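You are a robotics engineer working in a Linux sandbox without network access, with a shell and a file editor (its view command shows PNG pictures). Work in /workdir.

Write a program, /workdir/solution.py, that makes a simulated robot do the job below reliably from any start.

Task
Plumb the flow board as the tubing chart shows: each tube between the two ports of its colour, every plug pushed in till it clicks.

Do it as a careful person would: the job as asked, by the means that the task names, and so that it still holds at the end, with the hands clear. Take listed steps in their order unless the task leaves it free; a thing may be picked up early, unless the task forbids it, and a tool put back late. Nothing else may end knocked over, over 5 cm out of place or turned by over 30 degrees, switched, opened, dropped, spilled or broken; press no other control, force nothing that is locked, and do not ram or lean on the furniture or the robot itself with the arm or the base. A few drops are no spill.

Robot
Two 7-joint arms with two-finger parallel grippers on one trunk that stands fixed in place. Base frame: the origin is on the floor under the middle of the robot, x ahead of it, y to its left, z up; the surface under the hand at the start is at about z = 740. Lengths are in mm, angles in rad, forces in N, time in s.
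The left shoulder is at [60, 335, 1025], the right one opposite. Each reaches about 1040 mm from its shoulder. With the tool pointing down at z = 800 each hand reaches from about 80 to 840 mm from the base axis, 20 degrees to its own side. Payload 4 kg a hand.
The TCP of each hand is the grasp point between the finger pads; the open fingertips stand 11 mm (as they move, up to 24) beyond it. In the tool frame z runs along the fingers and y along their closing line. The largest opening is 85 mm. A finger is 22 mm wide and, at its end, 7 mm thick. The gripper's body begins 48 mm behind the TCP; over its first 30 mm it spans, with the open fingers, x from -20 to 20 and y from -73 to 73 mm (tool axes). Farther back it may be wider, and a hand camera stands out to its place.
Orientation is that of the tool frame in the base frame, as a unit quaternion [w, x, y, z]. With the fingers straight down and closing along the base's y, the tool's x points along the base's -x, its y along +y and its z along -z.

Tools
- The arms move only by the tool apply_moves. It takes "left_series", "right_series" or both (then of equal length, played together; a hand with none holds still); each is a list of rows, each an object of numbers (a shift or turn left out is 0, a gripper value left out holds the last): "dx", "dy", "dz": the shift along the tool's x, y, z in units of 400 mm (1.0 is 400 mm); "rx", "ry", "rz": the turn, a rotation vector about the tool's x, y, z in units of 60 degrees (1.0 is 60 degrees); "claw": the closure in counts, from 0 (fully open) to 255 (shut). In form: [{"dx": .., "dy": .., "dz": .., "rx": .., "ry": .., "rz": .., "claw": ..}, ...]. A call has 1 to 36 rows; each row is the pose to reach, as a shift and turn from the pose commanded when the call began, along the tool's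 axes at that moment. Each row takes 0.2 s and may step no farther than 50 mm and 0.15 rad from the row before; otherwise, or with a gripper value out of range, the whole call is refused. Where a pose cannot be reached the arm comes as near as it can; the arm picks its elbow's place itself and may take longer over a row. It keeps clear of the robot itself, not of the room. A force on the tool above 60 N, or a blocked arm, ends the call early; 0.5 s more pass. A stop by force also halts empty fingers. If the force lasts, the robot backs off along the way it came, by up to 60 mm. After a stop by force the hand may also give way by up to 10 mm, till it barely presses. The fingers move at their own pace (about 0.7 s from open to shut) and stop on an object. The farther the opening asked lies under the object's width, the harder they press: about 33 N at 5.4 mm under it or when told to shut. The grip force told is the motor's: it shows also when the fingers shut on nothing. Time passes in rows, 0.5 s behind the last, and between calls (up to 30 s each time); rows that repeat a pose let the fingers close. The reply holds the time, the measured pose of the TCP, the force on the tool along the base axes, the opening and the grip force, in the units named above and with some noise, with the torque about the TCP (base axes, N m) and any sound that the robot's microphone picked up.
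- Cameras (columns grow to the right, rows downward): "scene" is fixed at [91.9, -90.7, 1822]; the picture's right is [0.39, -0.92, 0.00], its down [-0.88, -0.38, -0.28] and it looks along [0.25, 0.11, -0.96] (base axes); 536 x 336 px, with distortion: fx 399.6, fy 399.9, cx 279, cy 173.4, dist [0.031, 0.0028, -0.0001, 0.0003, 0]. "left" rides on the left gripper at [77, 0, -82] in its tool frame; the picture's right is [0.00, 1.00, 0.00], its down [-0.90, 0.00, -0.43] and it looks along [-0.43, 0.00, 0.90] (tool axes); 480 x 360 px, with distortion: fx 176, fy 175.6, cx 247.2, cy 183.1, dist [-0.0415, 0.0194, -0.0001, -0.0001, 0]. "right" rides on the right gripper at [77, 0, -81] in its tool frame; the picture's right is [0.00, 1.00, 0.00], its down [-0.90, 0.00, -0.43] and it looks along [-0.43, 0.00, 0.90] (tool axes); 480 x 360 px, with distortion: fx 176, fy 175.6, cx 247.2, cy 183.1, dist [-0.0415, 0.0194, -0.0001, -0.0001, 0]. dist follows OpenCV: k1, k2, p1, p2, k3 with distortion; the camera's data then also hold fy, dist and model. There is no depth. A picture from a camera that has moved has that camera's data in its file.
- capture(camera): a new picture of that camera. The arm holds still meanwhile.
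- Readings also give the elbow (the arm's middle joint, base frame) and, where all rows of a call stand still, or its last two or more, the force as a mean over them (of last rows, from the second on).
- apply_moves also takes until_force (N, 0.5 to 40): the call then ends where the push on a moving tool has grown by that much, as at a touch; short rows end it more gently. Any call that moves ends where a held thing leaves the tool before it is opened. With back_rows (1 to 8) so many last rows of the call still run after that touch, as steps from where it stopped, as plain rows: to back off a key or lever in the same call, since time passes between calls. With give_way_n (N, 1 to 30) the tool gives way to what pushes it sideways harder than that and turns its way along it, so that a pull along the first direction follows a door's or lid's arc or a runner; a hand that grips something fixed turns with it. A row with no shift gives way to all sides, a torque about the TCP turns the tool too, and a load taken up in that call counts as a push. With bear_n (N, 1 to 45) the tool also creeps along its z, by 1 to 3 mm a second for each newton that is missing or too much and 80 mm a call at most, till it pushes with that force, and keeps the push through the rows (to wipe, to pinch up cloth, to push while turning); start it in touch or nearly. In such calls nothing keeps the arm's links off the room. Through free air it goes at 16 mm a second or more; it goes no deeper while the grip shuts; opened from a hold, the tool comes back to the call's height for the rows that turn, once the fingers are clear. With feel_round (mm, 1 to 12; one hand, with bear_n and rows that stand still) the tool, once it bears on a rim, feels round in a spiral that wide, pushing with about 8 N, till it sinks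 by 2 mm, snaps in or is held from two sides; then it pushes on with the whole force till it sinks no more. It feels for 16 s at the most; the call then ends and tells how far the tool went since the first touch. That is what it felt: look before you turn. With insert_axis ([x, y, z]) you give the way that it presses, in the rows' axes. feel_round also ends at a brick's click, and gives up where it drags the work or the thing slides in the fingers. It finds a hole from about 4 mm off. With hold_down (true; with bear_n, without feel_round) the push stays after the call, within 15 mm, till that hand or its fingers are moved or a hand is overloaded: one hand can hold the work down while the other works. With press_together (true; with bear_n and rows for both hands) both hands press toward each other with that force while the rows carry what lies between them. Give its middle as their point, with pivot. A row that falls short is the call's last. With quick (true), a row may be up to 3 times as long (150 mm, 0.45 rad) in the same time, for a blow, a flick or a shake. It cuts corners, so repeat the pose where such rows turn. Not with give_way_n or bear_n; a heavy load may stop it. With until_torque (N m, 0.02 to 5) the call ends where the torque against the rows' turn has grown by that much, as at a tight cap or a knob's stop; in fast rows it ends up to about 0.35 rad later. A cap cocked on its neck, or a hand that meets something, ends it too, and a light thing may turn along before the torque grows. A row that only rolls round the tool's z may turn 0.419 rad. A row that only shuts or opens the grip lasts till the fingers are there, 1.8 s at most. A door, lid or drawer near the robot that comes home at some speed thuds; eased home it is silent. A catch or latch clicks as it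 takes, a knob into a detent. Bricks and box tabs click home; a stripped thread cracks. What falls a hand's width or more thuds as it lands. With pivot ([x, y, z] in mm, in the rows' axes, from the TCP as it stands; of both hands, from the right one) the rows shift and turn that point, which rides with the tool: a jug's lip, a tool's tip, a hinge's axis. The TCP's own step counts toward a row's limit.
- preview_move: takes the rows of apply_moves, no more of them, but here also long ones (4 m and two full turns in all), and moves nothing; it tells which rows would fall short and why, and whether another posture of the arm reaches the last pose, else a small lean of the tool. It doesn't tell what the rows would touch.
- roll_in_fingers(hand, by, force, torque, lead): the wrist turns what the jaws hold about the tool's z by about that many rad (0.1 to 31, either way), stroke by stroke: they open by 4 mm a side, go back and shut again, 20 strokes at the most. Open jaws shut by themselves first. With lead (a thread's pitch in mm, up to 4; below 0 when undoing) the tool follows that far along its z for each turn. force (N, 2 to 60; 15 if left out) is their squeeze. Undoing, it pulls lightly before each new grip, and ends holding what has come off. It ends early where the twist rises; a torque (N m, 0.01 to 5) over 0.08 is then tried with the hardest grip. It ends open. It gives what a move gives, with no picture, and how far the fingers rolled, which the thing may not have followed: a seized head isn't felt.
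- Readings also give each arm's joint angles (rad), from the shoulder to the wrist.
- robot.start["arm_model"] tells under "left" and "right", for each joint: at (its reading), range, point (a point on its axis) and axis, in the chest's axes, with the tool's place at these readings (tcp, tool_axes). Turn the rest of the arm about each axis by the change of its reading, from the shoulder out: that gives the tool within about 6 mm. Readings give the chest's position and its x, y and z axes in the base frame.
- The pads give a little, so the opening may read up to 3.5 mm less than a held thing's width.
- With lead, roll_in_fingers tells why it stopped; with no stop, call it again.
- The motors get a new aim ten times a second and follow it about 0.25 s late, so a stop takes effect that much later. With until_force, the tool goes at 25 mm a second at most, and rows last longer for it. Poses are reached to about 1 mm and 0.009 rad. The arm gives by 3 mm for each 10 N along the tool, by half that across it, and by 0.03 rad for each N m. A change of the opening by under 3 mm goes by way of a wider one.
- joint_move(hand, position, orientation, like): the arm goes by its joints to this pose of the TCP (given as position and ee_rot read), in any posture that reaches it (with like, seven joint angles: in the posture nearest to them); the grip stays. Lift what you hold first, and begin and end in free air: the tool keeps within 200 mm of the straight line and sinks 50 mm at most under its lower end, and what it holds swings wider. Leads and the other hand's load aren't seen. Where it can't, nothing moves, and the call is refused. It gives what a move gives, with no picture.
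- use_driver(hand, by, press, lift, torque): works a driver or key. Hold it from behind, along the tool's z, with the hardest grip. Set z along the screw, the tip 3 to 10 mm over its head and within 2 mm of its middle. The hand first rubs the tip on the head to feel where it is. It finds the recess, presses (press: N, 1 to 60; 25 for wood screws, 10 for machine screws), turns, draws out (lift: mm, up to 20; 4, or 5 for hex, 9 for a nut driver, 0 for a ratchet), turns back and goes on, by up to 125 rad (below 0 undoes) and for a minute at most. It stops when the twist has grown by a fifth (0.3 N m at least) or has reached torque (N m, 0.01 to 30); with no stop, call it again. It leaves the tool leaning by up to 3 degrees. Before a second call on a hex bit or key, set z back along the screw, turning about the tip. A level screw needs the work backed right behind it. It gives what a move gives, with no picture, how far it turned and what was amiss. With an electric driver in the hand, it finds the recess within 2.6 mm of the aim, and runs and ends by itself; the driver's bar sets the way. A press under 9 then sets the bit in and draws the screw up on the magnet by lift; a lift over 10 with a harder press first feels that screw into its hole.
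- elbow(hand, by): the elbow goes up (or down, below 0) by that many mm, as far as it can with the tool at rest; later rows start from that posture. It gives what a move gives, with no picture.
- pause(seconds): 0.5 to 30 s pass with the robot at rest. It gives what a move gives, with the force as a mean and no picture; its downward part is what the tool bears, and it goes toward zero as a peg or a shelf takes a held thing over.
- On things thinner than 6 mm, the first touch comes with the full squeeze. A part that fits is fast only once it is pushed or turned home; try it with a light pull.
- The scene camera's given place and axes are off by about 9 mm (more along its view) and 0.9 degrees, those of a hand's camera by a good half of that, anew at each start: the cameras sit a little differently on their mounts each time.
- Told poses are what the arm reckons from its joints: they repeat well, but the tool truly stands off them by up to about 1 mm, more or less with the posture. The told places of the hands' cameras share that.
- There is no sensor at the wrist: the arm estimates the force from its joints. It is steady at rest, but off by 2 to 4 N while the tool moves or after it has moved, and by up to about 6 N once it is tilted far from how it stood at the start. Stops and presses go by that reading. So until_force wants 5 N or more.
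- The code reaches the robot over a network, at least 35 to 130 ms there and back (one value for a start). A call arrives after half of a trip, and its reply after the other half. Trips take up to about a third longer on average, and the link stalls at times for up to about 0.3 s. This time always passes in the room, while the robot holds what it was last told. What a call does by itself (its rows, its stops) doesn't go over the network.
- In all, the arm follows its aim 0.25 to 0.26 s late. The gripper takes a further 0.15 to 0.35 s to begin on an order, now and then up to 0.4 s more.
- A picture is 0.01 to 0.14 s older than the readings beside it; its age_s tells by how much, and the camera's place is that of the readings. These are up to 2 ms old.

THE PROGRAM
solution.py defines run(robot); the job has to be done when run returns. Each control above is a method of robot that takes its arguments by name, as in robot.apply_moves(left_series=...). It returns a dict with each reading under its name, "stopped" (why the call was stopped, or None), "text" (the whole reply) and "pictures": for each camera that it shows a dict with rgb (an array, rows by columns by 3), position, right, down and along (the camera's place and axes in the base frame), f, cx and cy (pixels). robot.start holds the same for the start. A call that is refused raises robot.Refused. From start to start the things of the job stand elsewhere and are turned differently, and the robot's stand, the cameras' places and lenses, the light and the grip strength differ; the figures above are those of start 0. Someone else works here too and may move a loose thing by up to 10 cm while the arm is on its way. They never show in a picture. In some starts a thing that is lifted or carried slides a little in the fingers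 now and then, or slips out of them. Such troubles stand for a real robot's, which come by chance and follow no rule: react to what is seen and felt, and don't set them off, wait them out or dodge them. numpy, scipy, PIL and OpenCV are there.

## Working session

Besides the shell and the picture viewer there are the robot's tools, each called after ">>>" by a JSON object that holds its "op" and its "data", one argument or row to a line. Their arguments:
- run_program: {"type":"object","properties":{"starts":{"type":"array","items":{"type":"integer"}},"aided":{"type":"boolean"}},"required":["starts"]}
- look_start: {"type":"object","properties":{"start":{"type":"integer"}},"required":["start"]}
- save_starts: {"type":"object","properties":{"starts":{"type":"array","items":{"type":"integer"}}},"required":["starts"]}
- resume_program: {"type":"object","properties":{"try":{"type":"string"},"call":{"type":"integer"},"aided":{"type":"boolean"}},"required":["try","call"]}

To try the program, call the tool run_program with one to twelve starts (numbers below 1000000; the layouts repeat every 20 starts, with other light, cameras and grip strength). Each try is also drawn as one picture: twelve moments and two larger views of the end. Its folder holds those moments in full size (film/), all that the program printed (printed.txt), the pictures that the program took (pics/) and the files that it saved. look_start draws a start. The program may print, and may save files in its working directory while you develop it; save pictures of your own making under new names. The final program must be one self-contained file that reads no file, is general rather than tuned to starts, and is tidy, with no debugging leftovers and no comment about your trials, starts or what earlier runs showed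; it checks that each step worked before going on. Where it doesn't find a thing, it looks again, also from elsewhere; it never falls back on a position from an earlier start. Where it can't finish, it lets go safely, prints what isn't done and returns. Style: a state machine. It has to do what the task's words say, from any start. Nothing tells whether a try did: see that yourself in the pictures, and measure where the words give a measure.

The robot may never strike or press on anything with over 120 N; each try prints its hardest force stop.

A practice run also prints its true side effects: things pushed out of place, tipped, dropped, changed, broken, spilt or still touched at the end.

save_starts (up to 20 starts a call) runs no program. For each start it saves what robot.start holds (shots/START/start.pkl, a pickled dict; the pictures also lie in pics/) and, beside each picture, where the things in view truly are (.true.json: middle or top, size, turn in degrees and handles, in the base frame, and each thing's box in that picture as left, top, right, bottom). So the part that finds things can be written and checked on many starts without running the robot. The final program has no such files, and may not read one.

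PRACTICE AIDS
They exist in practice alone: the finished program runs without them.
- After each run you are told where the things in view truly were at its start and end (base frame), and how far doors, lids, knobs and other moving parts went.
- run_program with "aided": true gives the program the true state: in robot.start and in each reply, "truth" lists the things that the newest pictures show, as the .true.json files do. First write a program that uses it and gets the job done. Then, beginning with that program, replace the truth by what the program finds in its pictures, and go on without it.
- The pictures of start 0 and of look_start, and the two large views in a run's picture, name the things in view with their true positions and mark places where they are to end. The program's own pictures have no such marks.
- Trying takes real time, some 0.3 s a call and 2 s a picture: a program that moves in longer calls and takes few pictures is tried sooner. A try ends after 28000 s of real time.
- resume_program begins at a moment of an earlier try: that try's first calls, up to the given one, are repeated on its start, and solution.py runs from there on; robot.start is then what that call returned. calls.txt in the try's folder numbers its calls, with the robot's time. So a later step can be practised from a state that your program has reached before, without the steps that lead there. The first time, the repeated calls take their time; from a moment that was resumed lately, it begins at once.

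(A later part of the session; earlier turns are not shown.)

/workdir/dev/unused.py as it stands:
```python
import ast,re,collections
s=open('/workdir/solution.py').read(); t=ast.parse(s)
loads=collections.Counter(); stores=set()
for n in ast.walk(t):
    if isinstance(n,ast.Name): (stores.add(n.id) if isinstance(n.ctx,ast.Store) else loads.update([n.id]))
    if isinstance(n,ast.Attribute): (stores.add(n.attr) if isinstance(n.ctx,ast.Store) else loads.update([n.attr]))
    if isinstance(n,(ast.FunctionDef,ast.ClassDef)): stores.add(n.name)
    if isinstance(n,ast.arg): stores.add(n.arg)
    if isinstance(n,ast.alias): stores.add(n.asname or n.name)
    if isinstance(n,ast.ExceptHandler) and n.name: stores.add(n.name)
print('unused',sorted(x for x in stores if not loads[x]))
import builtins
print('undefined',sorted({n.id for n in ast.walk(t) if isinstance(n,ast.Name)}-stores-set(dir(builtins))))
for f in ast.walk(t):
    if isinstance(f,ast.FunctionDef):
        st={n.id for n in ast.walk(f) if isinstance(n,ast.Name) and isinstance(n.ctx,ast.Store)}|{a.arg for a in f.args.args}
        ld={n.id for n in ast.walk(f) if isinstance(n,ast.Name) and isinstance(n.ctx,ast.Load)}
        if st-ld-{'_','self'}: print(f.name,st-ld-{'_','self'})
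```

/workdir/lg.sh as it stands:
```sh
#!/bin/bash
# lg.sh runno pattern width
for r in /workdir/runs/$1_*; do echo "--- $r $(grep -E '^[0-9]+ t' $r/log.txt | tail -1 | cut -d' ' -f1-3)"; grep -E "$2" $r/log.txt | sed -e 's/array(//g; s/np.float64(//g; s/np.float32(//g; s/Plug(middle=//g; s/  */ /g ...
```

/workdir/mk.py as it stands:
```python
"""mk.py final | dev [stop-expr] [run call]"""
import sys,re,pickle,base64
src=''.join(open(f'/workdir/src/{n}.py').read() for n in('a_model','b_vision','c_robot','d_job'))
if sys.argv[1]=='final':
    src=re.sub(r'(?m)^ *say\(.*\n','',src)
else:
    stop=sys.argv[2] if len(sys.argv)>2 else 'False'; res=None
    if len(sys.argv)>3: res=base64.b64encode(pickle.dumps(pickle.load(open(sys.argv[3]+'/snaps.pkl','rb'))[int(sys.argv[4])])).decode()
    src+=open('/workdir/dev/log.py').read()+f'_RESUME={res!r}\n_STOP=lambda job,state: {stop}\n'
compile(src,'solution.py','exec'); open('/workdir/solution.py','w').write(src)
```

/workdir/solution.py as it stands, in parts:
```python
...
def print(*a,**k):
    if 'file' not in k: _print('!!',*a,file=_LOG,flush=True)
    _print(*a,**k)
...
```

>>> {"op": "run_program", "data": {
  "starts": [941,943,945,948,949,952,955,956,957,959,960,964]
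}}

```text
start 941: the program ran to its end; ended at 653 s after 365 calls; force stops 0; side effects: none; picture: runs/107_start941/film.png
truly, at the start (base frame, mm): red tube middle [532.0, -277.0, 744.0]; red tube plug middle [441.0, -242.0, 747.0], turned -94.0 degrees; red tube plug middle [439.0, -306.0, 747.0], turned -75.0 degrees; yellow tube middle [577.0, -278.0, 744.0]; yellow tube plug middle [537.0, -125.0, 747.0], turned 15.0 degrees; yellow tube plug middle [610.0, -432.0, 747.0], turned -167.0 degrees; blue tube middle [392.0, -321.0, 742.0]; blue tube plug middle [292.0, -294.0, 747.0], turned 118.0 degrees; blue tube plug middle [328.0, -350.0, 747.0], turned 122.0 degrees; green tube middle [416.0, 403.0, 743.0]; green tube plug middle [323.0, 433.0, 747.0], turned 90.0 degrees; green tube plug middle [326.0, 367.0, 747.0], turned 90.0 degrees; black tube middle [505.0, 244.0, 743.0]; black tube plug middle [414.0, 280.0, 747.0], turned 86.0 degrees; black tube plug middle [412.0, 214.0, 747.0], turned 86.0 degrees; tubing chart middle [731.0, 7.0, 873.0], turned -71.0 degrees
truly, at the end (base frame, mm): red tube middle [375.0, 143.0, 803.0]; red tube plug middle [358.0, 73.0, 795.0], turned 97.0 degrees; red tube plug middle [419.0, 137.0, 795.0], turned -71.0 degrees; yellow tube middle [363.0, 76.0, 853.0]; yellow tube plug middle [403.0, 74.0, 795.0], turned 75.0 degrees; yellow tube plug middle [404.0, 28.0, 796.0], turned -70.0 degrees; blue tube middle [421.0, 26.0, 810.0]; blue tube plug middle [358.0, 27.0, 795.0], turned 18.0 degrees; blue tube plug middle [452.0, -22.0, 795.0], turned -70.0 degrees; green tube middle [411.0, -149.0, 873.0]; green tube plug middle [378.0, -88.0, 795.0], turned 70.0 degrees; green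 tube plug middle [455.0, -147.0, 795.0], turned -91.0 degrees; black tube middle [380.0, -73.0, 800.0]; black tube plug middle [325.0, -45.0, 795.0], turned 1.0 degrees; black tube plug middle [379.0, -133.0, 795.0], turned -82.0 degrees; flow board middle [392.0, -3.0, 762.0], turned -89.0 degrees
All tubes are plumbed as the chart shows.

start 943: the program ran to its end; ended at 699 s after 374 calls; force stops 0; side effects: none; picture: runs/107_start943/film.png
truly, at the start (base frame, mm): red tube middle [410.0, -332.0, 743.0]; red tube plug middle [312.0, -330.0, 747.0], turned 107.0 degrees; red tube plug middle [333.0, -392.0, 747.0], turned 106.0 degrees; yellow tube middle [472.0, -330.0, 743.0]; yellow tube plug middle [486.0, -173.0, 747.0], turned -8.0 degrees; yellow tube plug middle [456.0, -488.0, 747.0], turned -4.0 degrees; blue tube middle [452.0, -465.0, 746.0]; blue tube plug middle [400.0, -421.0, 747.0], turned 89.0 degrees; blue tube plug middle [401.0, -487.0, 747.0], turned 88.0 degrees; green tube middle [447.0, 288.0, 743.0]; green tube plug middle [364.0, 340.0, 747.0], turned 76.0 degrees; green tube plug middle [350.0, 275.0, 747.0], turned 76.0 degrees; black tube middle [443.0, 189.0, 743.0]; black tube plug middle [346.0, 198.0, 747.0], turned 102.0 degrees; black tube plug middle [362.0, 134.0, 747.0], turned 103.0 degrees; tubing chart middle [640.0, -125.0, 873.0], turned -80.0 degrees
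truly, at the end (base frame, mm): red tube middle [330.0, 40.0, 805.0]; red tube plug middle [308.0, -28.0, 795.0], turned 96.0 degrees; red tube plug middle [376.0, 29.0, 795.0], turned -69.0 degrees; yellow tube middle [321.0, -33.0, 866.0]; yellow tube plug middle [353.0, -32.0, 796.0], turned 88.0 degrees; yellow tube plug middle [350.0, -78.0, 795.0], turned -71.0 degrees; blue tube middle [316.0, -97.0, 842.0]; blue tube plug middle [393.0, -133.0, 795.0], turned -70.0 degrees; blue tube plug middle [304.0, -74.0, 795.0], turned 43.0 degrees; green tube middle [338.0, -255.0, 873.0]; green tube plug middle [313.0, -191.0, 795.0], turned 71.0 degrees; green tube plug middle [383.0, -257.0, 795.0], turned -94.0 degrees; black tube middle [287.0, -207.0, 879.0]; black tube plug middle [263.0, -142.0, 795.0], turned 71.0 degrees; black tube plug middle [309.0, -236.0, 795.0], turned -90.0 degrees; flow board middle [335.0, -108.0, 762.0], turned -95.0 degrees
pick_up (yellow): the plug slipped from the right hand
All tubes are plumbed as the chart shows.

start 945: the program ran to its end; ended at 736 s after 397 calls; force stops 0; side effects: none; picture: runs/107_start945/film.png
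truly, at the start (base frame, mm): red tube middle [510.0, -291.0, 743.0]; red tube plug middle [439.0, -224.0, 747.0], turned 64.0 degrees; red tube plug middle [413.0, -284.0, 747.0], turned 65.0 degrees; yellow tube middle [635.0, -298.0, 744.0]; yellow tube plug middle [648.0, -140.0, 747.0], turned -8.0 degrees; yellow tube plug middle [624.0, -455.0, 747.0], turned -107.0 degrees; blue tube middle [634.0, -349.0, 743.0]; blue tube plug middle [538.0, -320.0, 747.0], turned 92.0 degrees; blue tube plug middle [546.0, -391.0, 747.0], turned 93.0 degrees; green tube middle [563.0, 444.0, 743.0]; green tube plug middle [466.0, 430.0, 747.0], turned 116.0 degrees; green tube plug middle [497.0, 372.0, 747.0], turned 116.0 degrees; black tube middle [615.0, 306.0, 743.0]; black tube plug middle [517.0, 297.0, 747.0], turned 113.0 degrees; black tube plug middle [545.0, 237.0, 747.0], turned 113.0 degrees; flow board middle [486.0, 8.0, 762.0], turned -87.0 degrees
truly, at the end (base frame, mm): red tube middle [466.0, 155.0, 803.0]; red tube plug middle [449.0, 84.0, 795.0], turned 81.0 degrees; red tube plug middle [509.0, 151.0, 795.0], turned -69.0 degrees; yellow tube middle [454.0, 89.0, 845.0]; yellow tube plug middle [495.0, 86.0, 795.0], turned 91.0 degrees; yellow tube plug middle [497.0, 40.0, 795.0], turned -87.0 degrees; blue tube middle [518.0, 48.0, 805.0]; blue tube plug middle [451.0, 38.0, 795.0], turned 88.0 degrees; blue tube plug middle [547.0, -9.0, 795.0], turned -14.0 degrees; green tube middle [479.0, -149.0, 819.0]; green tube plug middle [552.0, -134.0, 795.0], turned -49.0 degrees; green tube plug middle [474.0, -77.0, 795.0], turned 70.0 degrees; black tube middle [477.0, -62.0, 801.0]; black tube plug middle [420.0, -35.0, 795.0], turned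 10.0 degrees; black tube plug middle [477.0, -122.0, 796.0], turned -86.0 degrees; flow board middle [486.0, 8.0, 762.0], turned -87.0 degrees
pick_up (blue): the plug slipped from the right hand
All tubes are plumbed as the chart shows.

start 948: the program ran to its end; ended at 667 s after 370 calls; force stops 0; side effects: none; picture: runs/107_start948/film.png
truly, at the start (base frame, mm): red tube middle [422.0, -266.0, 743.0]; red tube plug middle [336.0, -219.0, 747.0], turned 79.0 degrees; red tube plug middle [327.0, -284.0, 747.0], turned 78.0 degrees; yellow tube middle [490.0, -226.0, 744.0]; yellow tube plug middle [459.0, -71.0, 747.0], turned 9.0 degrees; yellow tube plug middle [522.0, -381.0, 747.0], turned -86.0 degrees; blue tube middle [502.0, -326.0, 743.0]; blue tube plug middle [413.0, -340.0, 747.0], turned 119.0 degrees; blue tube plug middle [423.0, -388.0, 747.0], turned 109.0 degrees; green tube middle [384.0, 368.0, 743.0]; green tube plug middle [314.0, 437.0, 747.0], turned 63.0 degrees; green tube plug middle [287.0, 377.0, 747.0], turned 63.0 degrees; black tube middle [343.0, 268.0, 743.0]; black tube plug middle [248.0, 291.0, 747.0], turned 94.0 degrees; black tube plug middle [255.0, 226.0, 747.0], turned 94.0 degrees; tubing chart middle [651.0, -28.0, 873.0], turned -80.0 degrees
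truly, at the end (base frame, mm): red tube middle [320.0, 155.0, 803.0]; red tube plug middle [301.0, 84.0, 795.0], turned 94.0 degrees; red tube plug middle [365.0, 147.0, 795.0], turned -70.0 degrees; yellow tube middle [334.0, 26.0, 864.0]; yellow tube plug middle [346.0, 83.0, 795.0], turned 66.0 degrees; yellow tube plug middle [346.0, 37.0, 795.0], turned -71.0 degrees; blue tube middle [367.0, 44.0, 805.0]; blue tube plug middle [300.0, 38.0, 795.0], turned 84.0 degrees; blue tube plug middle [392.0, -14.0, 795.0], turned -19.0 degrees; green tube middle [345.0, -142.0, 872.0]; green tube plug middle [316.0, -78.0, 795.0], turned 71.0 degrees; green tube plug middle [390.0, -139.0, 795.0], turned -95.0 degrees; black tube middle [285.0, -99.0, 878.0]; black tube plug middle [263.0, -32.0, 795.0], turned 72.0 degrees; black tube plug middle [315.0, -123.0, 795.0], turned -88.0 degrees; tubing chart middle [651.0, -28.0, 873.0], turned -80.0 degrees
All tubes are plumbed as the chart shows.

start 949: the program ran to its end; ended at 626 s after 346 calls; force stops 0; side effects: none; picture: runs/107_start949/film.png
truly, at the start (base frame, mm): red tube middle [476.0, -229.0, 743.0]; red tube plug middle [379.0, -243.0, 747.0], turned 117.0 degrees; red tube plug middle [411.0, -304.0, 747.0], turned -152.0 degrees; yellow tube middle [568.0, -289.0, 743.0]; yellow tube plug middle [525.0, -139.0, 747.0], turned 27.0 degrees; yellow tube plug middle [576.0, -445.0, 747.0], turned -5.0 degrees; blue tube middle [418.0, -320.0, 743.0]; blue tube plug middle [323.0, -345.0, 747.0], turned 122.0 degrees; blue tube plug middle [360.0, -399.0, 747.0], turned 122.0 degrees; green tube middle [493.0, 259.0, 744.0]; green tube plug middle [411.0, 311.0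, 747.0], turned 76.0 degrees; green tube plug middle [396.0, 246.0, 747.0], turned 84.0 degrees; black tube middle [418.0, 246.0, 743.0]; black tube plug middle [333.0, 295.0, 747.0], turned 78.0 degrees; black tube plug middle [321.0, 230.0, 747.0], turned 78.0 degrees; flow board middle [371.0, 4.0, 762.0], turned -94.0 degrees
truly, at the end (base frame, mm): red tube middle [364.0, 151.0, 804.0]; red tube plug middle [343.0, 83.0, 795.0], turned 93.0 degrees; red tube plug middle [409.0, 142.0, 796.0], turned -69.0 degrees; yellow tube middle [358.0, 83.0, 866.0]; yellow tube plug middle [388.0, 80.0, 796.0], turned 45.0 degrees; yellow tube plug middle [386.0, 34.0, 795.0], turned -47.0 degrees; blue tube middle [412.0, 50.0, 812.0]; blue tube plug middle [340.0, 37.0, 795.0], turned 96.0 degrees; blue tube plug middle [430.0, -20.0, 795.0], turned -71.0 degrees; green tube middle [380.0, -141.0, 874.0]; green tube plug middle [351.0, -80.0, 795.0], turned 70.0 degrees; green tube plug middle [422.0, -145.0, 795.0], turned -87.0 degrees; black tube middle [318.0, -99.0, 878.0]; black tube plug middle [301.0, -32.0, 795.0], turned 70.0 degrees; black tube plug middle [348.0, -125.0, 795.0], turned -91.0 degrees; flow board middle [371.0, 4.0, 762.0], turned -94.0 degrees
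All tubes are plumbed as the chart shows.

start 952: the program ran to its end; ended at 651 s after 355 calls; force stops 0; side effects: none; picture: runs/107_start952/film.png
truly, at the start (base frame, mm): red tube middle [535.0, -188.0, 743.0]; red tube plug middle [437.0, -179.0, 747.0], turned 103.0 degrees; red tube plug middle [454.0, -243.0, 747.0], turned 103.0 degrees; yellow tube middle [579.0, -250.0, 743.0]; yellow tube plug middle [627.0, -100.0, 747.0], turned -21.0 degrees; yellow tube plug middle [532.0, -401.0, 747.0], turned 156.0 degrees; blue tube middle [637.0, -306.0, 745.0]; blue tube plug middle [550.0, -267.0, 747.0], turned 84.0 degrees; blue tube plug middle [541.0, -321.0, 748.0], turned 169.0 degrees; green tube middle [640.0, 383.0, 743.0]; green tube plug middle [572.0, 453.0, 747.0], turned 62.0 degrees; green tube plug middle [543.0, 394.0, 747.0], turned 62.0 degrees; black tube middle [520.0, 263.0, 743.0]; black tube plug middle [448.0, 330.0, 747.0], turned 64.0 degrees; black tube plug middle [422.0, 269.0, 747.0], turned 65.0 degrees; flow board middle [479.0, 36.0, 762.0], turned -87.0 degrees
truly, at the end (base frame, mm): red tube middle [458.0, 182.0, 803.0]; red tube plug middle [442.0, 111.0, 795.0], turned 90.0 degrees; red tube plug middle [502.0, 178.0, 795.0], turned -68.0 degrees; yellow tube middle [446.0, 116.0, 848.0]; yellow tube plug middle [488.0, 114.0, 795.0], turned 74.0 degrees; yellow tube plug middle [491.0, 68.0, 796.0], turned -69.0 degrees; blue tube middle [464.0, 25.0, 801.0]; blue tube plug middle [541.0, 19.0, 795.0], turned -142.0 degrees; blue tube plug middle [445.0, 66.0, 795.0], turned 55.0 degrees; green tube middle [473.0, -121.0, 843.0]; green tube plug middle [546.0, -106.0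, 796.0], turned -51.0 degrees; green tube plug middle [469.0, -49.0, 795.0], turned 70.0 degrees; black tube middle [413.0, -91.0, 853.0]; black tube plug middle [413.0, -7.0, 796.0], turned 71.0 degrees; black tube plug middle [471.0, -95.0, 796.0], turned -98.0 degrees; flow board middle [479.0, 36.0, 762.0], turned -87.0 degrees
All tubes are plumbed as the chart shows.

start 955: the program ran to its end; ended at 621 s after 351 calls; force stops 0; side effects: none; picture: runs/107_start955/film.png
truly, at the start (base frame, mm): red tube middle [397.0, -241.0, 743.0]; red tube plug middle [317.0, -185.0, 747.0], turned 73.0 degrees; red tube plug middle [300.0, -248.0, 747.0], turned 73.0 degrees; yellow tube middle [477.0, -224.0, 743.0]; yellow tube plug middle [469.0, -67.0, 747.0], turned 0.0 degrees; yellow tube plug middle [486.0, -382.0, 747.0], turned 180.0 degrees; blue tube middle [339.0, -398.0, 743.0]; blue tube plug middle [271.0, -328.0, 747.0], turned 62.0 degrees; blue tube plug middle [242.0, -387.0, 747.0], turned 62.0 degrees; green tube middle [421.0, 352.0, 743.0]; green tube plug middle [361.0, 429.0, 747.0], turned 56.0 degrees; green tube plug middle [326.0, 373.0, 747.0], turned 56.0 degrees; black tube middle [342.0, 295.0, 743.0]; black tube plug middle [253.0, 335.0, 747.0], turned 83.0 degrees; black tube plug middle [247.0, 270.0, 747.0], turned 83.0 degrees; tubing chart middle [674.0, 48.0, 873.0], turned -104.0 degrees
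truly, at the end (base frame, mm): red tube middle [316.0, 199.0, 805.0]; red tube plug middle [292.0, 131.0, 795.0], turned 89.0 degrees; red tube plug middle [359.0, 189.0, 796.0], turned -70.0 degrees; yellow tube middle [310.0, 129.0, 868.0]; yellow tube plug middle [338.0, 128.0, 795.0], turned 62.0 degrees; yellow tube plug middle [336.0, 82.0, 796.0], turned -68.0 degrees; blue tube middle [301.0, 23.0, 843.0]; blue tube plug middle [380.0, 28.0, 795.0], turned -69.0 degrees; blue tube plug middle [290.0, 84.0, 795.0], turned 46.0 degrees; green tube middle [329.0, -96.0, 873.0]; green tube plug middle [301.0, -33.0, 796.0], turned 71.0 degrees; green tube plug middle [373.0, -97.0, 795.0], turned -90.0 degrees; black tube middle [264.0, -54.0, 877.0]; black tube plug middle [251.0, 15.0, 795.0], turned 70.0 degrees; black tube plug middle [299.0, -78.0, 795.0], turned -101.0 degrees; flow board middle [321.0, 52.0, 762.0], turned -93.0 degrees
All tubes are plumbed as the chart shows.

start 956: the program ran to its end; ended at 908 s after 478 calls; force stops 0; side effects: none; picture: runs/107_start956/film.png
truly, at the start (base frame, mm): red tube middle [517.0, -343.0, 743.0]; red tube plug middle [420.0, -350.0, 747.0], turned 111.0 degrees; red tube plug middle [446.0, -410.0, 747.0], turned 111.0 degrees; yellow tube middle [620.0, -378.0, 743.0]; yellow tube plug middle [593.0, -223.0, 747.0], turned 7.0 degrees; yellow tube plug middle [648.0, -534.0, 747.0], turned -173.0 degrees; blue tube middle [481.0, -487.0, 743.0]; blue tube plug middle [383.0, -482.0, 747.0], turned 105.0 degrees; blue tube plug middle [402.0, -546.0, 747.0], turned 105.0 degrees; green tube middle [508.0, 294.0, 743.0]; green tube plug middle [411.0, 284.0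, 747.0], turned 113.0 degrees; green tube plug middle [439.0, 224.0, 747.0], turned 113.0 degrees; black tube middle [444.0, 95.0, 743.0]; black tube plug middle [387.0, 174.0, 747.0], turned 52.0 degrees; black tube plug middle [350.0, 120.0, 747.0], turned 57.0 degrees; flow board middle [455.0, -110.0, 763.0], turned -93.0 degrees
truly, at the end (base frame, mm): red tube middle [496.0, 3.0, 812.0]; red tube plug middle [426.0, -32.0, 795.0], turned 87.0 degrees; red tube plug middle [491.0, 28.0, 796.0], turned -22.0 degrees; yellow tube middle [438.0, -30.0, 861.0]; yellow tube plug middle [471.0, -34.0, 796.0], turned 76.0 degrees; yellow tube plug middle [469.0, -80.0, 795.0], turned -70.0 degrees; blue tube middle [495.0, -66.0, 810.0]; blue tube plug middle [424.0, -78.0, 795.0], turned 89.0 degrees; blue tube plug middle [514.0, -133.0, 795.0], turned -71.0 degrees; green tube middle [435.0, -268.0, 829.0]; green tube plug middle [509.0, -258.0, 795.0], turned -52.0 degrees; green tube plug middle [436.0, -194.0, 795.0], turned 72.0 degrees; black tube middle [441.0, -176.0, 804.0]; black tube plug middle [385.0, -147.0, 795.0], turned 67.0 degrees; black tube plug middle [434.0, -240.0, 795.0], turned -116.0 degrees; flow board middle [455.0, -110.0, 762.0], turned -93.0 degrees
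plug_in (black): the plug didn't click in the port 'waste'
plug_in (black): the plug didn't click in the port 'waste'
plug_in (green): the plug didn't click in the port 'cell in'
All tubes are plumbed as the chart shows.

start 957: the program ran to its end; ended at 642 s after 353 calls; force stops 0; side effects: none; picture: runs/107_start957/film.png
truly, at the start (base frame, mm): red tube middle [495.0, -171.0, 744.0]; red tube plug middle [398.0, -163.0, 747.0], turned 105.0 degrees; red tube plug middle [415.0, -227.0, 747.0], turned 105.0 degrees; yellow tube middle [517.0, -213.0, 743.0]; yellow tube plug middle [521.0, -55.0, 747.0], turned 81.0 degrees; yellow tube plug middle [513.0, -371.0, 747.0], turned 176.0 degrees; blue tube middle [398.0, -337.0, 743.0]; blue tube plug middle [301.0, -329.0, 747.0], turned 103.0 degrees; blue tube plug middle [318.0, -392.0, 747.0], turned 103.0 degrees; green tube middle [472.0, 435.0, 743.0]; green tube plug middle [375.0, 449.0, 747.0], turned 99.0 degrees; green tube plug middle [388.0, 385.0, 747.0], turned 99.0 degrees; black tube middle [529.0, 323.0, 743.0]; black tube plug middle [433.0, 343.0, 747.0], turned 96.0 degrees; black tube plug middle [442.0, 278.0, 747.0], turned 96.0 degrees; flow board middle [391.0, 49.0, 762.0], turned -88.0 degrees
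truly, at the end (base frame, mm): red tube middle [370.0, 122.0, 839.0]; red tube plug middle [354.0, 125.0, 795.0], turned -141.0 degrees; red tube plug middle [415.0, 191.0, 795.0], turned 83.0 degrees; yellow tube middle [360.0, 132.0, 831.0]; yellow tube plug middle [400.0, 127.0, 795.0], turned 113.0 degrees; yellow tube plug middle [402.0, 81.0, 796.0], turned -114.0 degrees; blue tube middle [372.0, 18.0, 837.0]; blue tube plug middle [452.0, 32.0, 795.0], turned -70.0 degrees; blue tube plug middle [356.0, 79.0, 795.0], turned 50.0 degrees; green tube middle [383.0, -108.0, 834.0]; green tube plug middle [457.0, -93.0, 795.0], turned -49.0 degrees; green tube plug middle [379.0, -36.0, 795.0], turned 70.0 degrees; black tube middle [308.0, -70.0, 823.0]; black tube plug middle [381.0, -81.0, 795.0], turned -52.0 degrees; black tube plug middle [324.0, 7.0, 795.0], turned 70.0 degrees; tubing chart middle [709.0, -76.0, 873.0], turned -79.0 degrees
All tubes are plumbed as the chart shows.

start 959: the program ran to its end; ended at 652 s after 362 calls; force stops 0; side effects: none; picture: runs/107_start959/film.png
truly, at the start (base frame, mm): red tube middle [458.0, -204.0, 743.0]; red tube plug middle [365.0, -174.0, 747.0], turned 90.0 degrees; red tube plug middle [367.0, -240.0, 747.0], turned 90.0 degrees; yellow tube middle [604.0, -213.0, 743.0]; yellow tube plug middle [585.0, -56.0, 747.0], turned 4.0 degrees; yellow tube plug middle [623.0, -370.0, 747.0], turned -177.0 degrees; blue tube middle [543.0, -341.0, 743.0]; blue tube plug middle [456.0, -296.0, 747.0], turned 80.0 degrees; blue tube plug middle [448.0, -361.0, 747.0], turned 80.0 degrees; green tube middle [562.0, 393.0, 743.0]; green tube plug middle [496.0, 465.0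, 747.0], turned 60.0 degrees; green tube plug middle [465.0, 407.0, 747.0], turned 60.0 degrees; black tube middle [450.0, 306.0, 743.0]; black tube plug middle [360.0, 344.0, 747.0], turned 85.0 degrees; black tube plug middle [357.0, 278.0, 747.0], turned 85.0 degrees; flow board middle [458.0, 51.0, 762.0], turned -89.0 degrees
truly, at the end (base frame, mm): red tube middle [441.0, 198.0, 803.0]; red tube plug middle [424.0, 127.0, 795.0], turned 92.0 degrees; red tube plug middle [486.0, 192.0, 795.0], turned -70.0 degrees; yellow tube middle [458.0, 69.0, 859.0]; yellow tube plug middle [470.0, 128.0, 796.0], turned 75.0 degrees; yellow tube plug middle [470.0, 82.0, 795.0], turned -79.0 degrees; blue tube middle [495.0, 96.0, 808.0]; blue tube plug middle [424.0, 81.0, 795.0], turned 90.0 degrees; blue tube plug middle [518.0, 31.0, 795.0], turned -71.0 degrees; green tube middle [446.0, -107.0, 835.0]; green tube plug middle [519.0, -94.0, 795.0], turned -50.0 degrees; green tube plug middle [444.0, -35.0, 795.0], turned 69.0 degrees; black tube middle [371.0, -66.0, 823.0]; black tube plug middle [444.0, -79.0, 795.0], turned -51.0 degrees; black tube plug middle [390.0, 10.0, 795.0], turned 70.0 degrees; tubing chart middle [748.0, -77.0, 873.0], turned -101.0 degrees
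All tubes are plumbed as the chart shows.

start 960: the program ran to its end; ended at 617 s after 333 calls; force stops 0; side effects: none; picture: runs/107_start960/film.png
truly, at the start (base frame, mm): red tube middle [447.0, -254.0, 743.0]; red tube plug middle [358.0, -200.0, 747.0], turned 69.0 degrees; red tube plug middle [364.0, -245.0, 747.0], turned 137.0 degrees; yellow tube middle [515.0, -215.0, 743.0]; yellow tube plug middle [484.0, -60.0, 747.0], turned 8.0 degrees; yellow tube plug middle [546.0, -370.0, 747.0], turned -172.0 degrees; blue tube middle [442.0, -314.0, 743.0]; blue tube plug middle [344.0, -321.0, 747.0], turned 111.0 degrees; blue tube plug middle [369.0, -378.0, 747.0], turned 109.0 degrees; green tube middle [370.0, 415.0, 743.0]; green tube plug middle [282.0, 458.0, 747.0], turned 82.0 degrees; green tube plug middle [275.0, 392.0, 747.0], turned 82.0 degrees; black tube middle [392.0, 268.0, 743.0]; black tube plug middle [318.0, 332.0, 747.0], turned 66.0 degrees; black tube plug middle [294.0, 271.0, 747.0], turned 67.0 degrees; tubing chart middle [682.0, 28.0, 873.0], turned -102.0 degrees
truly, at the end (base frame, mm): red tube middle [328.0, 189.0, 805.0]; red tube plug middle [361.0, 181.0, 795.0], turned 111.0 degrees; red tube plug middle [298.0, 118.0, 795.0], turned -136.0 degrees; yellow tube middle [298.0, 114.0, 851.0]; yellow tube plug middle [343.0, 117.0, 795.0], turned 77.0 degrees; yellow tube plug middle [343.0, 72.0, 795.0], turned -70.0 degrees; blue tube middle [308.0, 11.0, 834.0]; blue tube plug middle [390.0, 20.0, 795.0], turned -70.0 degrees; blue tube plug middle [297.0, 72.0, 795.0], turned 57.0 degrees; green tube middle [343.0, -107.0, 872.0]; green tube plug middle [315.0, -44.0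, 795.0], turned 72.0 degrees; green tube plug middle [390.0, -105.0, 795.0], turned -97.0 degrees; black tube middle [279.0, -67.0, 877.0]; black tube plug middle [262.0, 1.0, 795.0], turned 71.0 degrees; black tube plug middle [315.0, -89.0, 795.0], turned -95.0 degrees; flow board middle [330.0, 41.0, 762.0], turned -90.0 degrees
All tubes are plumbed as the chart shows.

start 964: the program ran to its end; ended at 672 s after 359 calls; force stops 0; side effects: none; picture: runs/107_start964/film.png
truly, at the start (base frame, mm): red tube middle [494.0, -227.0, 744.0]; red tube plug middle [396.0, -233.0, 747.0], turned 110.0 degrees; red tube plug middle [423.0, -293.0, 747.0], turned -172.0 degrees; yellow tube middle [542.0, -231.0, 743.0]; yellow tube plug middle [554.0, -74.0, 747.0], turned -4.0 degrees; yellow tube plug middle [525.0, -388.0, 747.0], turned 168.0 degrees; blue tube middle [393.0, -307.0, 743.0]; blue tube plug middle [296.0, -318.0, 747.0], turned 114.0 degrees; blue tube plug middle [325.0, -378.0, 747.0], turned 114.0 degrees; green tube middle [447.0, 356.0, 743.0]; green tube plug middle [365.0, 408.0, 747.0], turned 76.0 degrees; green tube plug middle [350.0, 344.0, 747.0], turned 76.0 degrees; black tube middle [477.0, 209.0, 743.0]; black tube plug middle [399.0, 269.0, 747.0], turned 70.0 degrees; black tube plug middle [379.0, 206.0, 747.0], turned 75.0 degrees; flow board middle [388.0, -8.0, 762.0], turned -84.0 degrees
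truly, at the end (base frame, mm): red tube middle [357.0, 137.0, 802.0]; red tube plug middle [347.0, 65.0, 795.0], turned 92.0 degrees; red tube plug middle [403.0, 135.0, 795.0], turned -69.0 degrees; yellow tube middle [352.0, 72.0, 843.0]; yellow tube plug middle [392.0, 70.0, 795.0], turned 74.0 degrees; yellow tube plug middle [397.0, 24.0, 795.0], turned -71.0 degrees; blue tube middle [422.0, 37.0, 805.0]; blue tube plug middle [352.0, 19.0, 795.0], turned 90.0 degrees; blue tube plug middle [450.0, -22.0, 795.0], turned -71.0 degrees; green tube middle [417.0, -153.0, 872.0]; green tube plug middle [382.0, -94.0, 795.0], turned 71.0 degrees; green tube plug middle [462.0, -146.0, 795.0], turned -88.0 degrees; black tube middle [388.0, -76.0, 805.0]; black tube plug middle [324.0, -55.0, 795.0], turned 54.0 degrees; black tube plug middle [386.0, -139.0, 795.0], turned -99.0 degrees; flow board middle [388.0, -8.0, 762.0], turned -84.0 degrees
All tubes are plumbed as the chart shows.
```

```bash
cd /workdir && python mk.py final && cp solution.py final_v20.py && cp -r src src_v20 && python dev/unused.py; awk 'length>120' solution.py; grep -n "say(" solution.py; wc -l solution.py; python -c "import solution; print('ok')"
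```

```text
unused ['_', 'catch', 'check', 'choose_tube', 'find_board', 'finish', 'pick_up', 'plug_in', 'press_again', 'put_down', 'recover', 'run', 'seek_board', 'swap', 'unplug']
undefined []
1580 solution.py
ok
```

```bash
cd /workdir && ./lg.sh 107 'snag|noosed|stalled|sweep|felt' | head -80; diff final_v19.py final_v20.py
```

```text
--- /workdir/runs/107_start941 365 t652.9 r749
 # felt [ -1.32 -3.65 -11. ]
--- /workdir/runs/107_start943 374 t698.5 r761
 # felt [ 0.9 0.95 -10.4 ]
 # felt [-1.37 -3.22 -6.74]
--- /workdir/runs/107_start945 397 t735.6 r804
 # felt [-1.3 0.67 -9.63]
 # felt [ -0.48 -1.37 -10.25]
--- /workdir/runs/107_start948 370 t667.5 r776
 # sweep -46.80 [-13.69 14.58 0. ] [ 23.95 -25.52 -0. ]
--- /workdir/runs/107_start949 346 t626.2 r750
--- /workdir/runs/107_start952 355 t651.4 r773
 # sweep -87.24 [-0.96 19.98 0. ] [ 1.92 -39.95 -0. ]
--- /workdir/runs/107_start955 351 t620.9 r697
--- /workdir/runs/107_start956 478 t908.2 r1045
 # felt [-5.44 3.1 -4.85]
 # sweep 70.17 [ -6.78 -18.81 0. ] [13.56 37.63 0. ]
 # felt [ 6.59 5.94 -11.72]
 # sweep -70.06 [-6.82 18.8 0. ] [ 13.64 -37.6 -0. ]
 # sweep 250.14 [ 6.79 18.81 0. ] [-13.59 -37.62 0. ]
 # felt [-1.08 -0.5 -8.19]
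 # sweep -179.66 [20. 0.12 0. ] [-40. -0.24 -0. ]
 # felt [ 0.48 3.73 -7.92]
--- /workdir/runs/107_start957 353 t642.0 r750
--- /workdir/runs/107_start959 362 t651.8 r733
 # sweep -45.89 [-13.92 14.36 0. ] [ 24.36 -25.13 -0. ]
 # felt [ -1.26 -0.4 -10.53]
--- /workdir/runs/107_start960 333 t616.5 r722
--- /workdir/runs/107_start964 359 t671.6 r811
 # felt [ -1.34 -0.41 -10.81]
 # felt [ -1.53 -1.3 -10.69]
888a889,890
> # How far to the left of the leading plug a hand keeps the other one, and how high above the port at least.
> FOLLOWING = {"left": (165, 75), "right": (-110, 125)}
1299a1302,1311
>     def open_side(self, port):
>         """For a port that a loop leans over, the side away from that loop: 1 is left, -1 is right. Else 0."""
>         ways = (port - (middle - LOOP_LEAN * AHEAD) for middle in self.loop_middles().values())
>         return next((1 if way @ LEFT > 0 else -1 for way in ways if np.linalg.norm(way[:2]) < 40), 0)
> 
>     @property
>     def crossed(self):
>         """Whether the hands trade ports, because the right hand would press a loop down on its own."""
>         return self.open_side(port_place(self.board, max(self.routes[self.colour], key=PORTS.get))) > 0
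> 
1301,1302c1313,1314
<         """The port of the tube in work that lies on this hand's side."""
<         return sorted(self.routes[self.colour], key=PORTS.get)[self.hands.index(hand)]
---
>         """This hand's port of the tube in work: the one on its side, unless the hands trade."""
>         return sorted(self.routes[self.colour], key=PORTS.get, reverse=self.crossed)[self.hands.index(hand)]
1305c1317
<         """The right hand goes first, so that the left one tips the loop away from the free ports."""
---
>         """The right port comes first, so that the second hand tips the loop away from the free ports."""
1307c1319
<         hand = [hand for hand in self.hands if hand.ready][-1]
---
>         hand = max((hand for hand in self.hands if hand.ready), key=lambda hand: PORTS[self.port_of(hand)])
1329a1342,1343
>         if self.crossed:
>             self.park(hand)
1333,1337c1347,1353
<         """Move the held plug through places ahead of, beyond and above a port; a hand with the other end follows."""
<         followers = [other for other in self.hands if other.ready and other is not hand]
<         legs = ({hand: port_pose(hand, port + (ahead, -hand.side * beyond, above)),
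<                  **{other: port_pose(other, port + (ahead, other.side * 165, above + 50)) for other in followers}}
<                 for ahead, beyond, above in way)
---
>         """Move the held plug through places ahead of, left of and above a port; a hand with the other end follows."""
>         other = self.rig.other(hand)
>         gap, floor = FOLLOWING[other.name]
>         legs = [{hand: port_pose(hand, port + place)} for place in way]
>         if other.ready:
>             for leg, (ahead, aside, above) in zip(legs, way):
>                 leg[other] = port_pose(other, port + (ahead, aside + gap, max(above + 50, floor)))
1342,1346c1358,1362
<         top = 150 if self.rig.other(hand).ready and np.linalg.norm(hand.tip - port) > 60 else 70
<         crests = (middle - LOOP_LEAN * AHEAD for middle in self.loop_middles().values())
<         if any(np.linalg.norm((crest - port)[:2]) < 40 for crest in crests):
<             # From beyond the port, the loop that leans over it goes under the sloping fingers, not under their tips.
<             self.carry(hand, port, (0, 60, top), (0, 60, 25))
---
>         over_loops = self.crossed or self.rig.other(hand).ready
>         top = 150 if over_loops and np.linalg.norm(hand.tip - port) > 60 else 70
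>         if aside := 60 * self.open_side(port):
>             # Coming in from the side, the plug pushes the loop away and doesn't carry it down.
>             self.carry(hand, port, (0, aside, top), (0, aside, 25))
1351,1352c1367,1368
<                 self.carry(hand, port, (0, 60, 33), touching=True)
<                 if self.carry(hand, port, (ahead, 60, 33), (ahead, 60, top), touching=True, until_force=8):
---
>                 self.carry(hand, port, (0, aside, 33), touching=True)
>                 if self.carry(hand, port, (ahead, aside, 33), (ahead, aside, top), touching=True, until_force=8):
```

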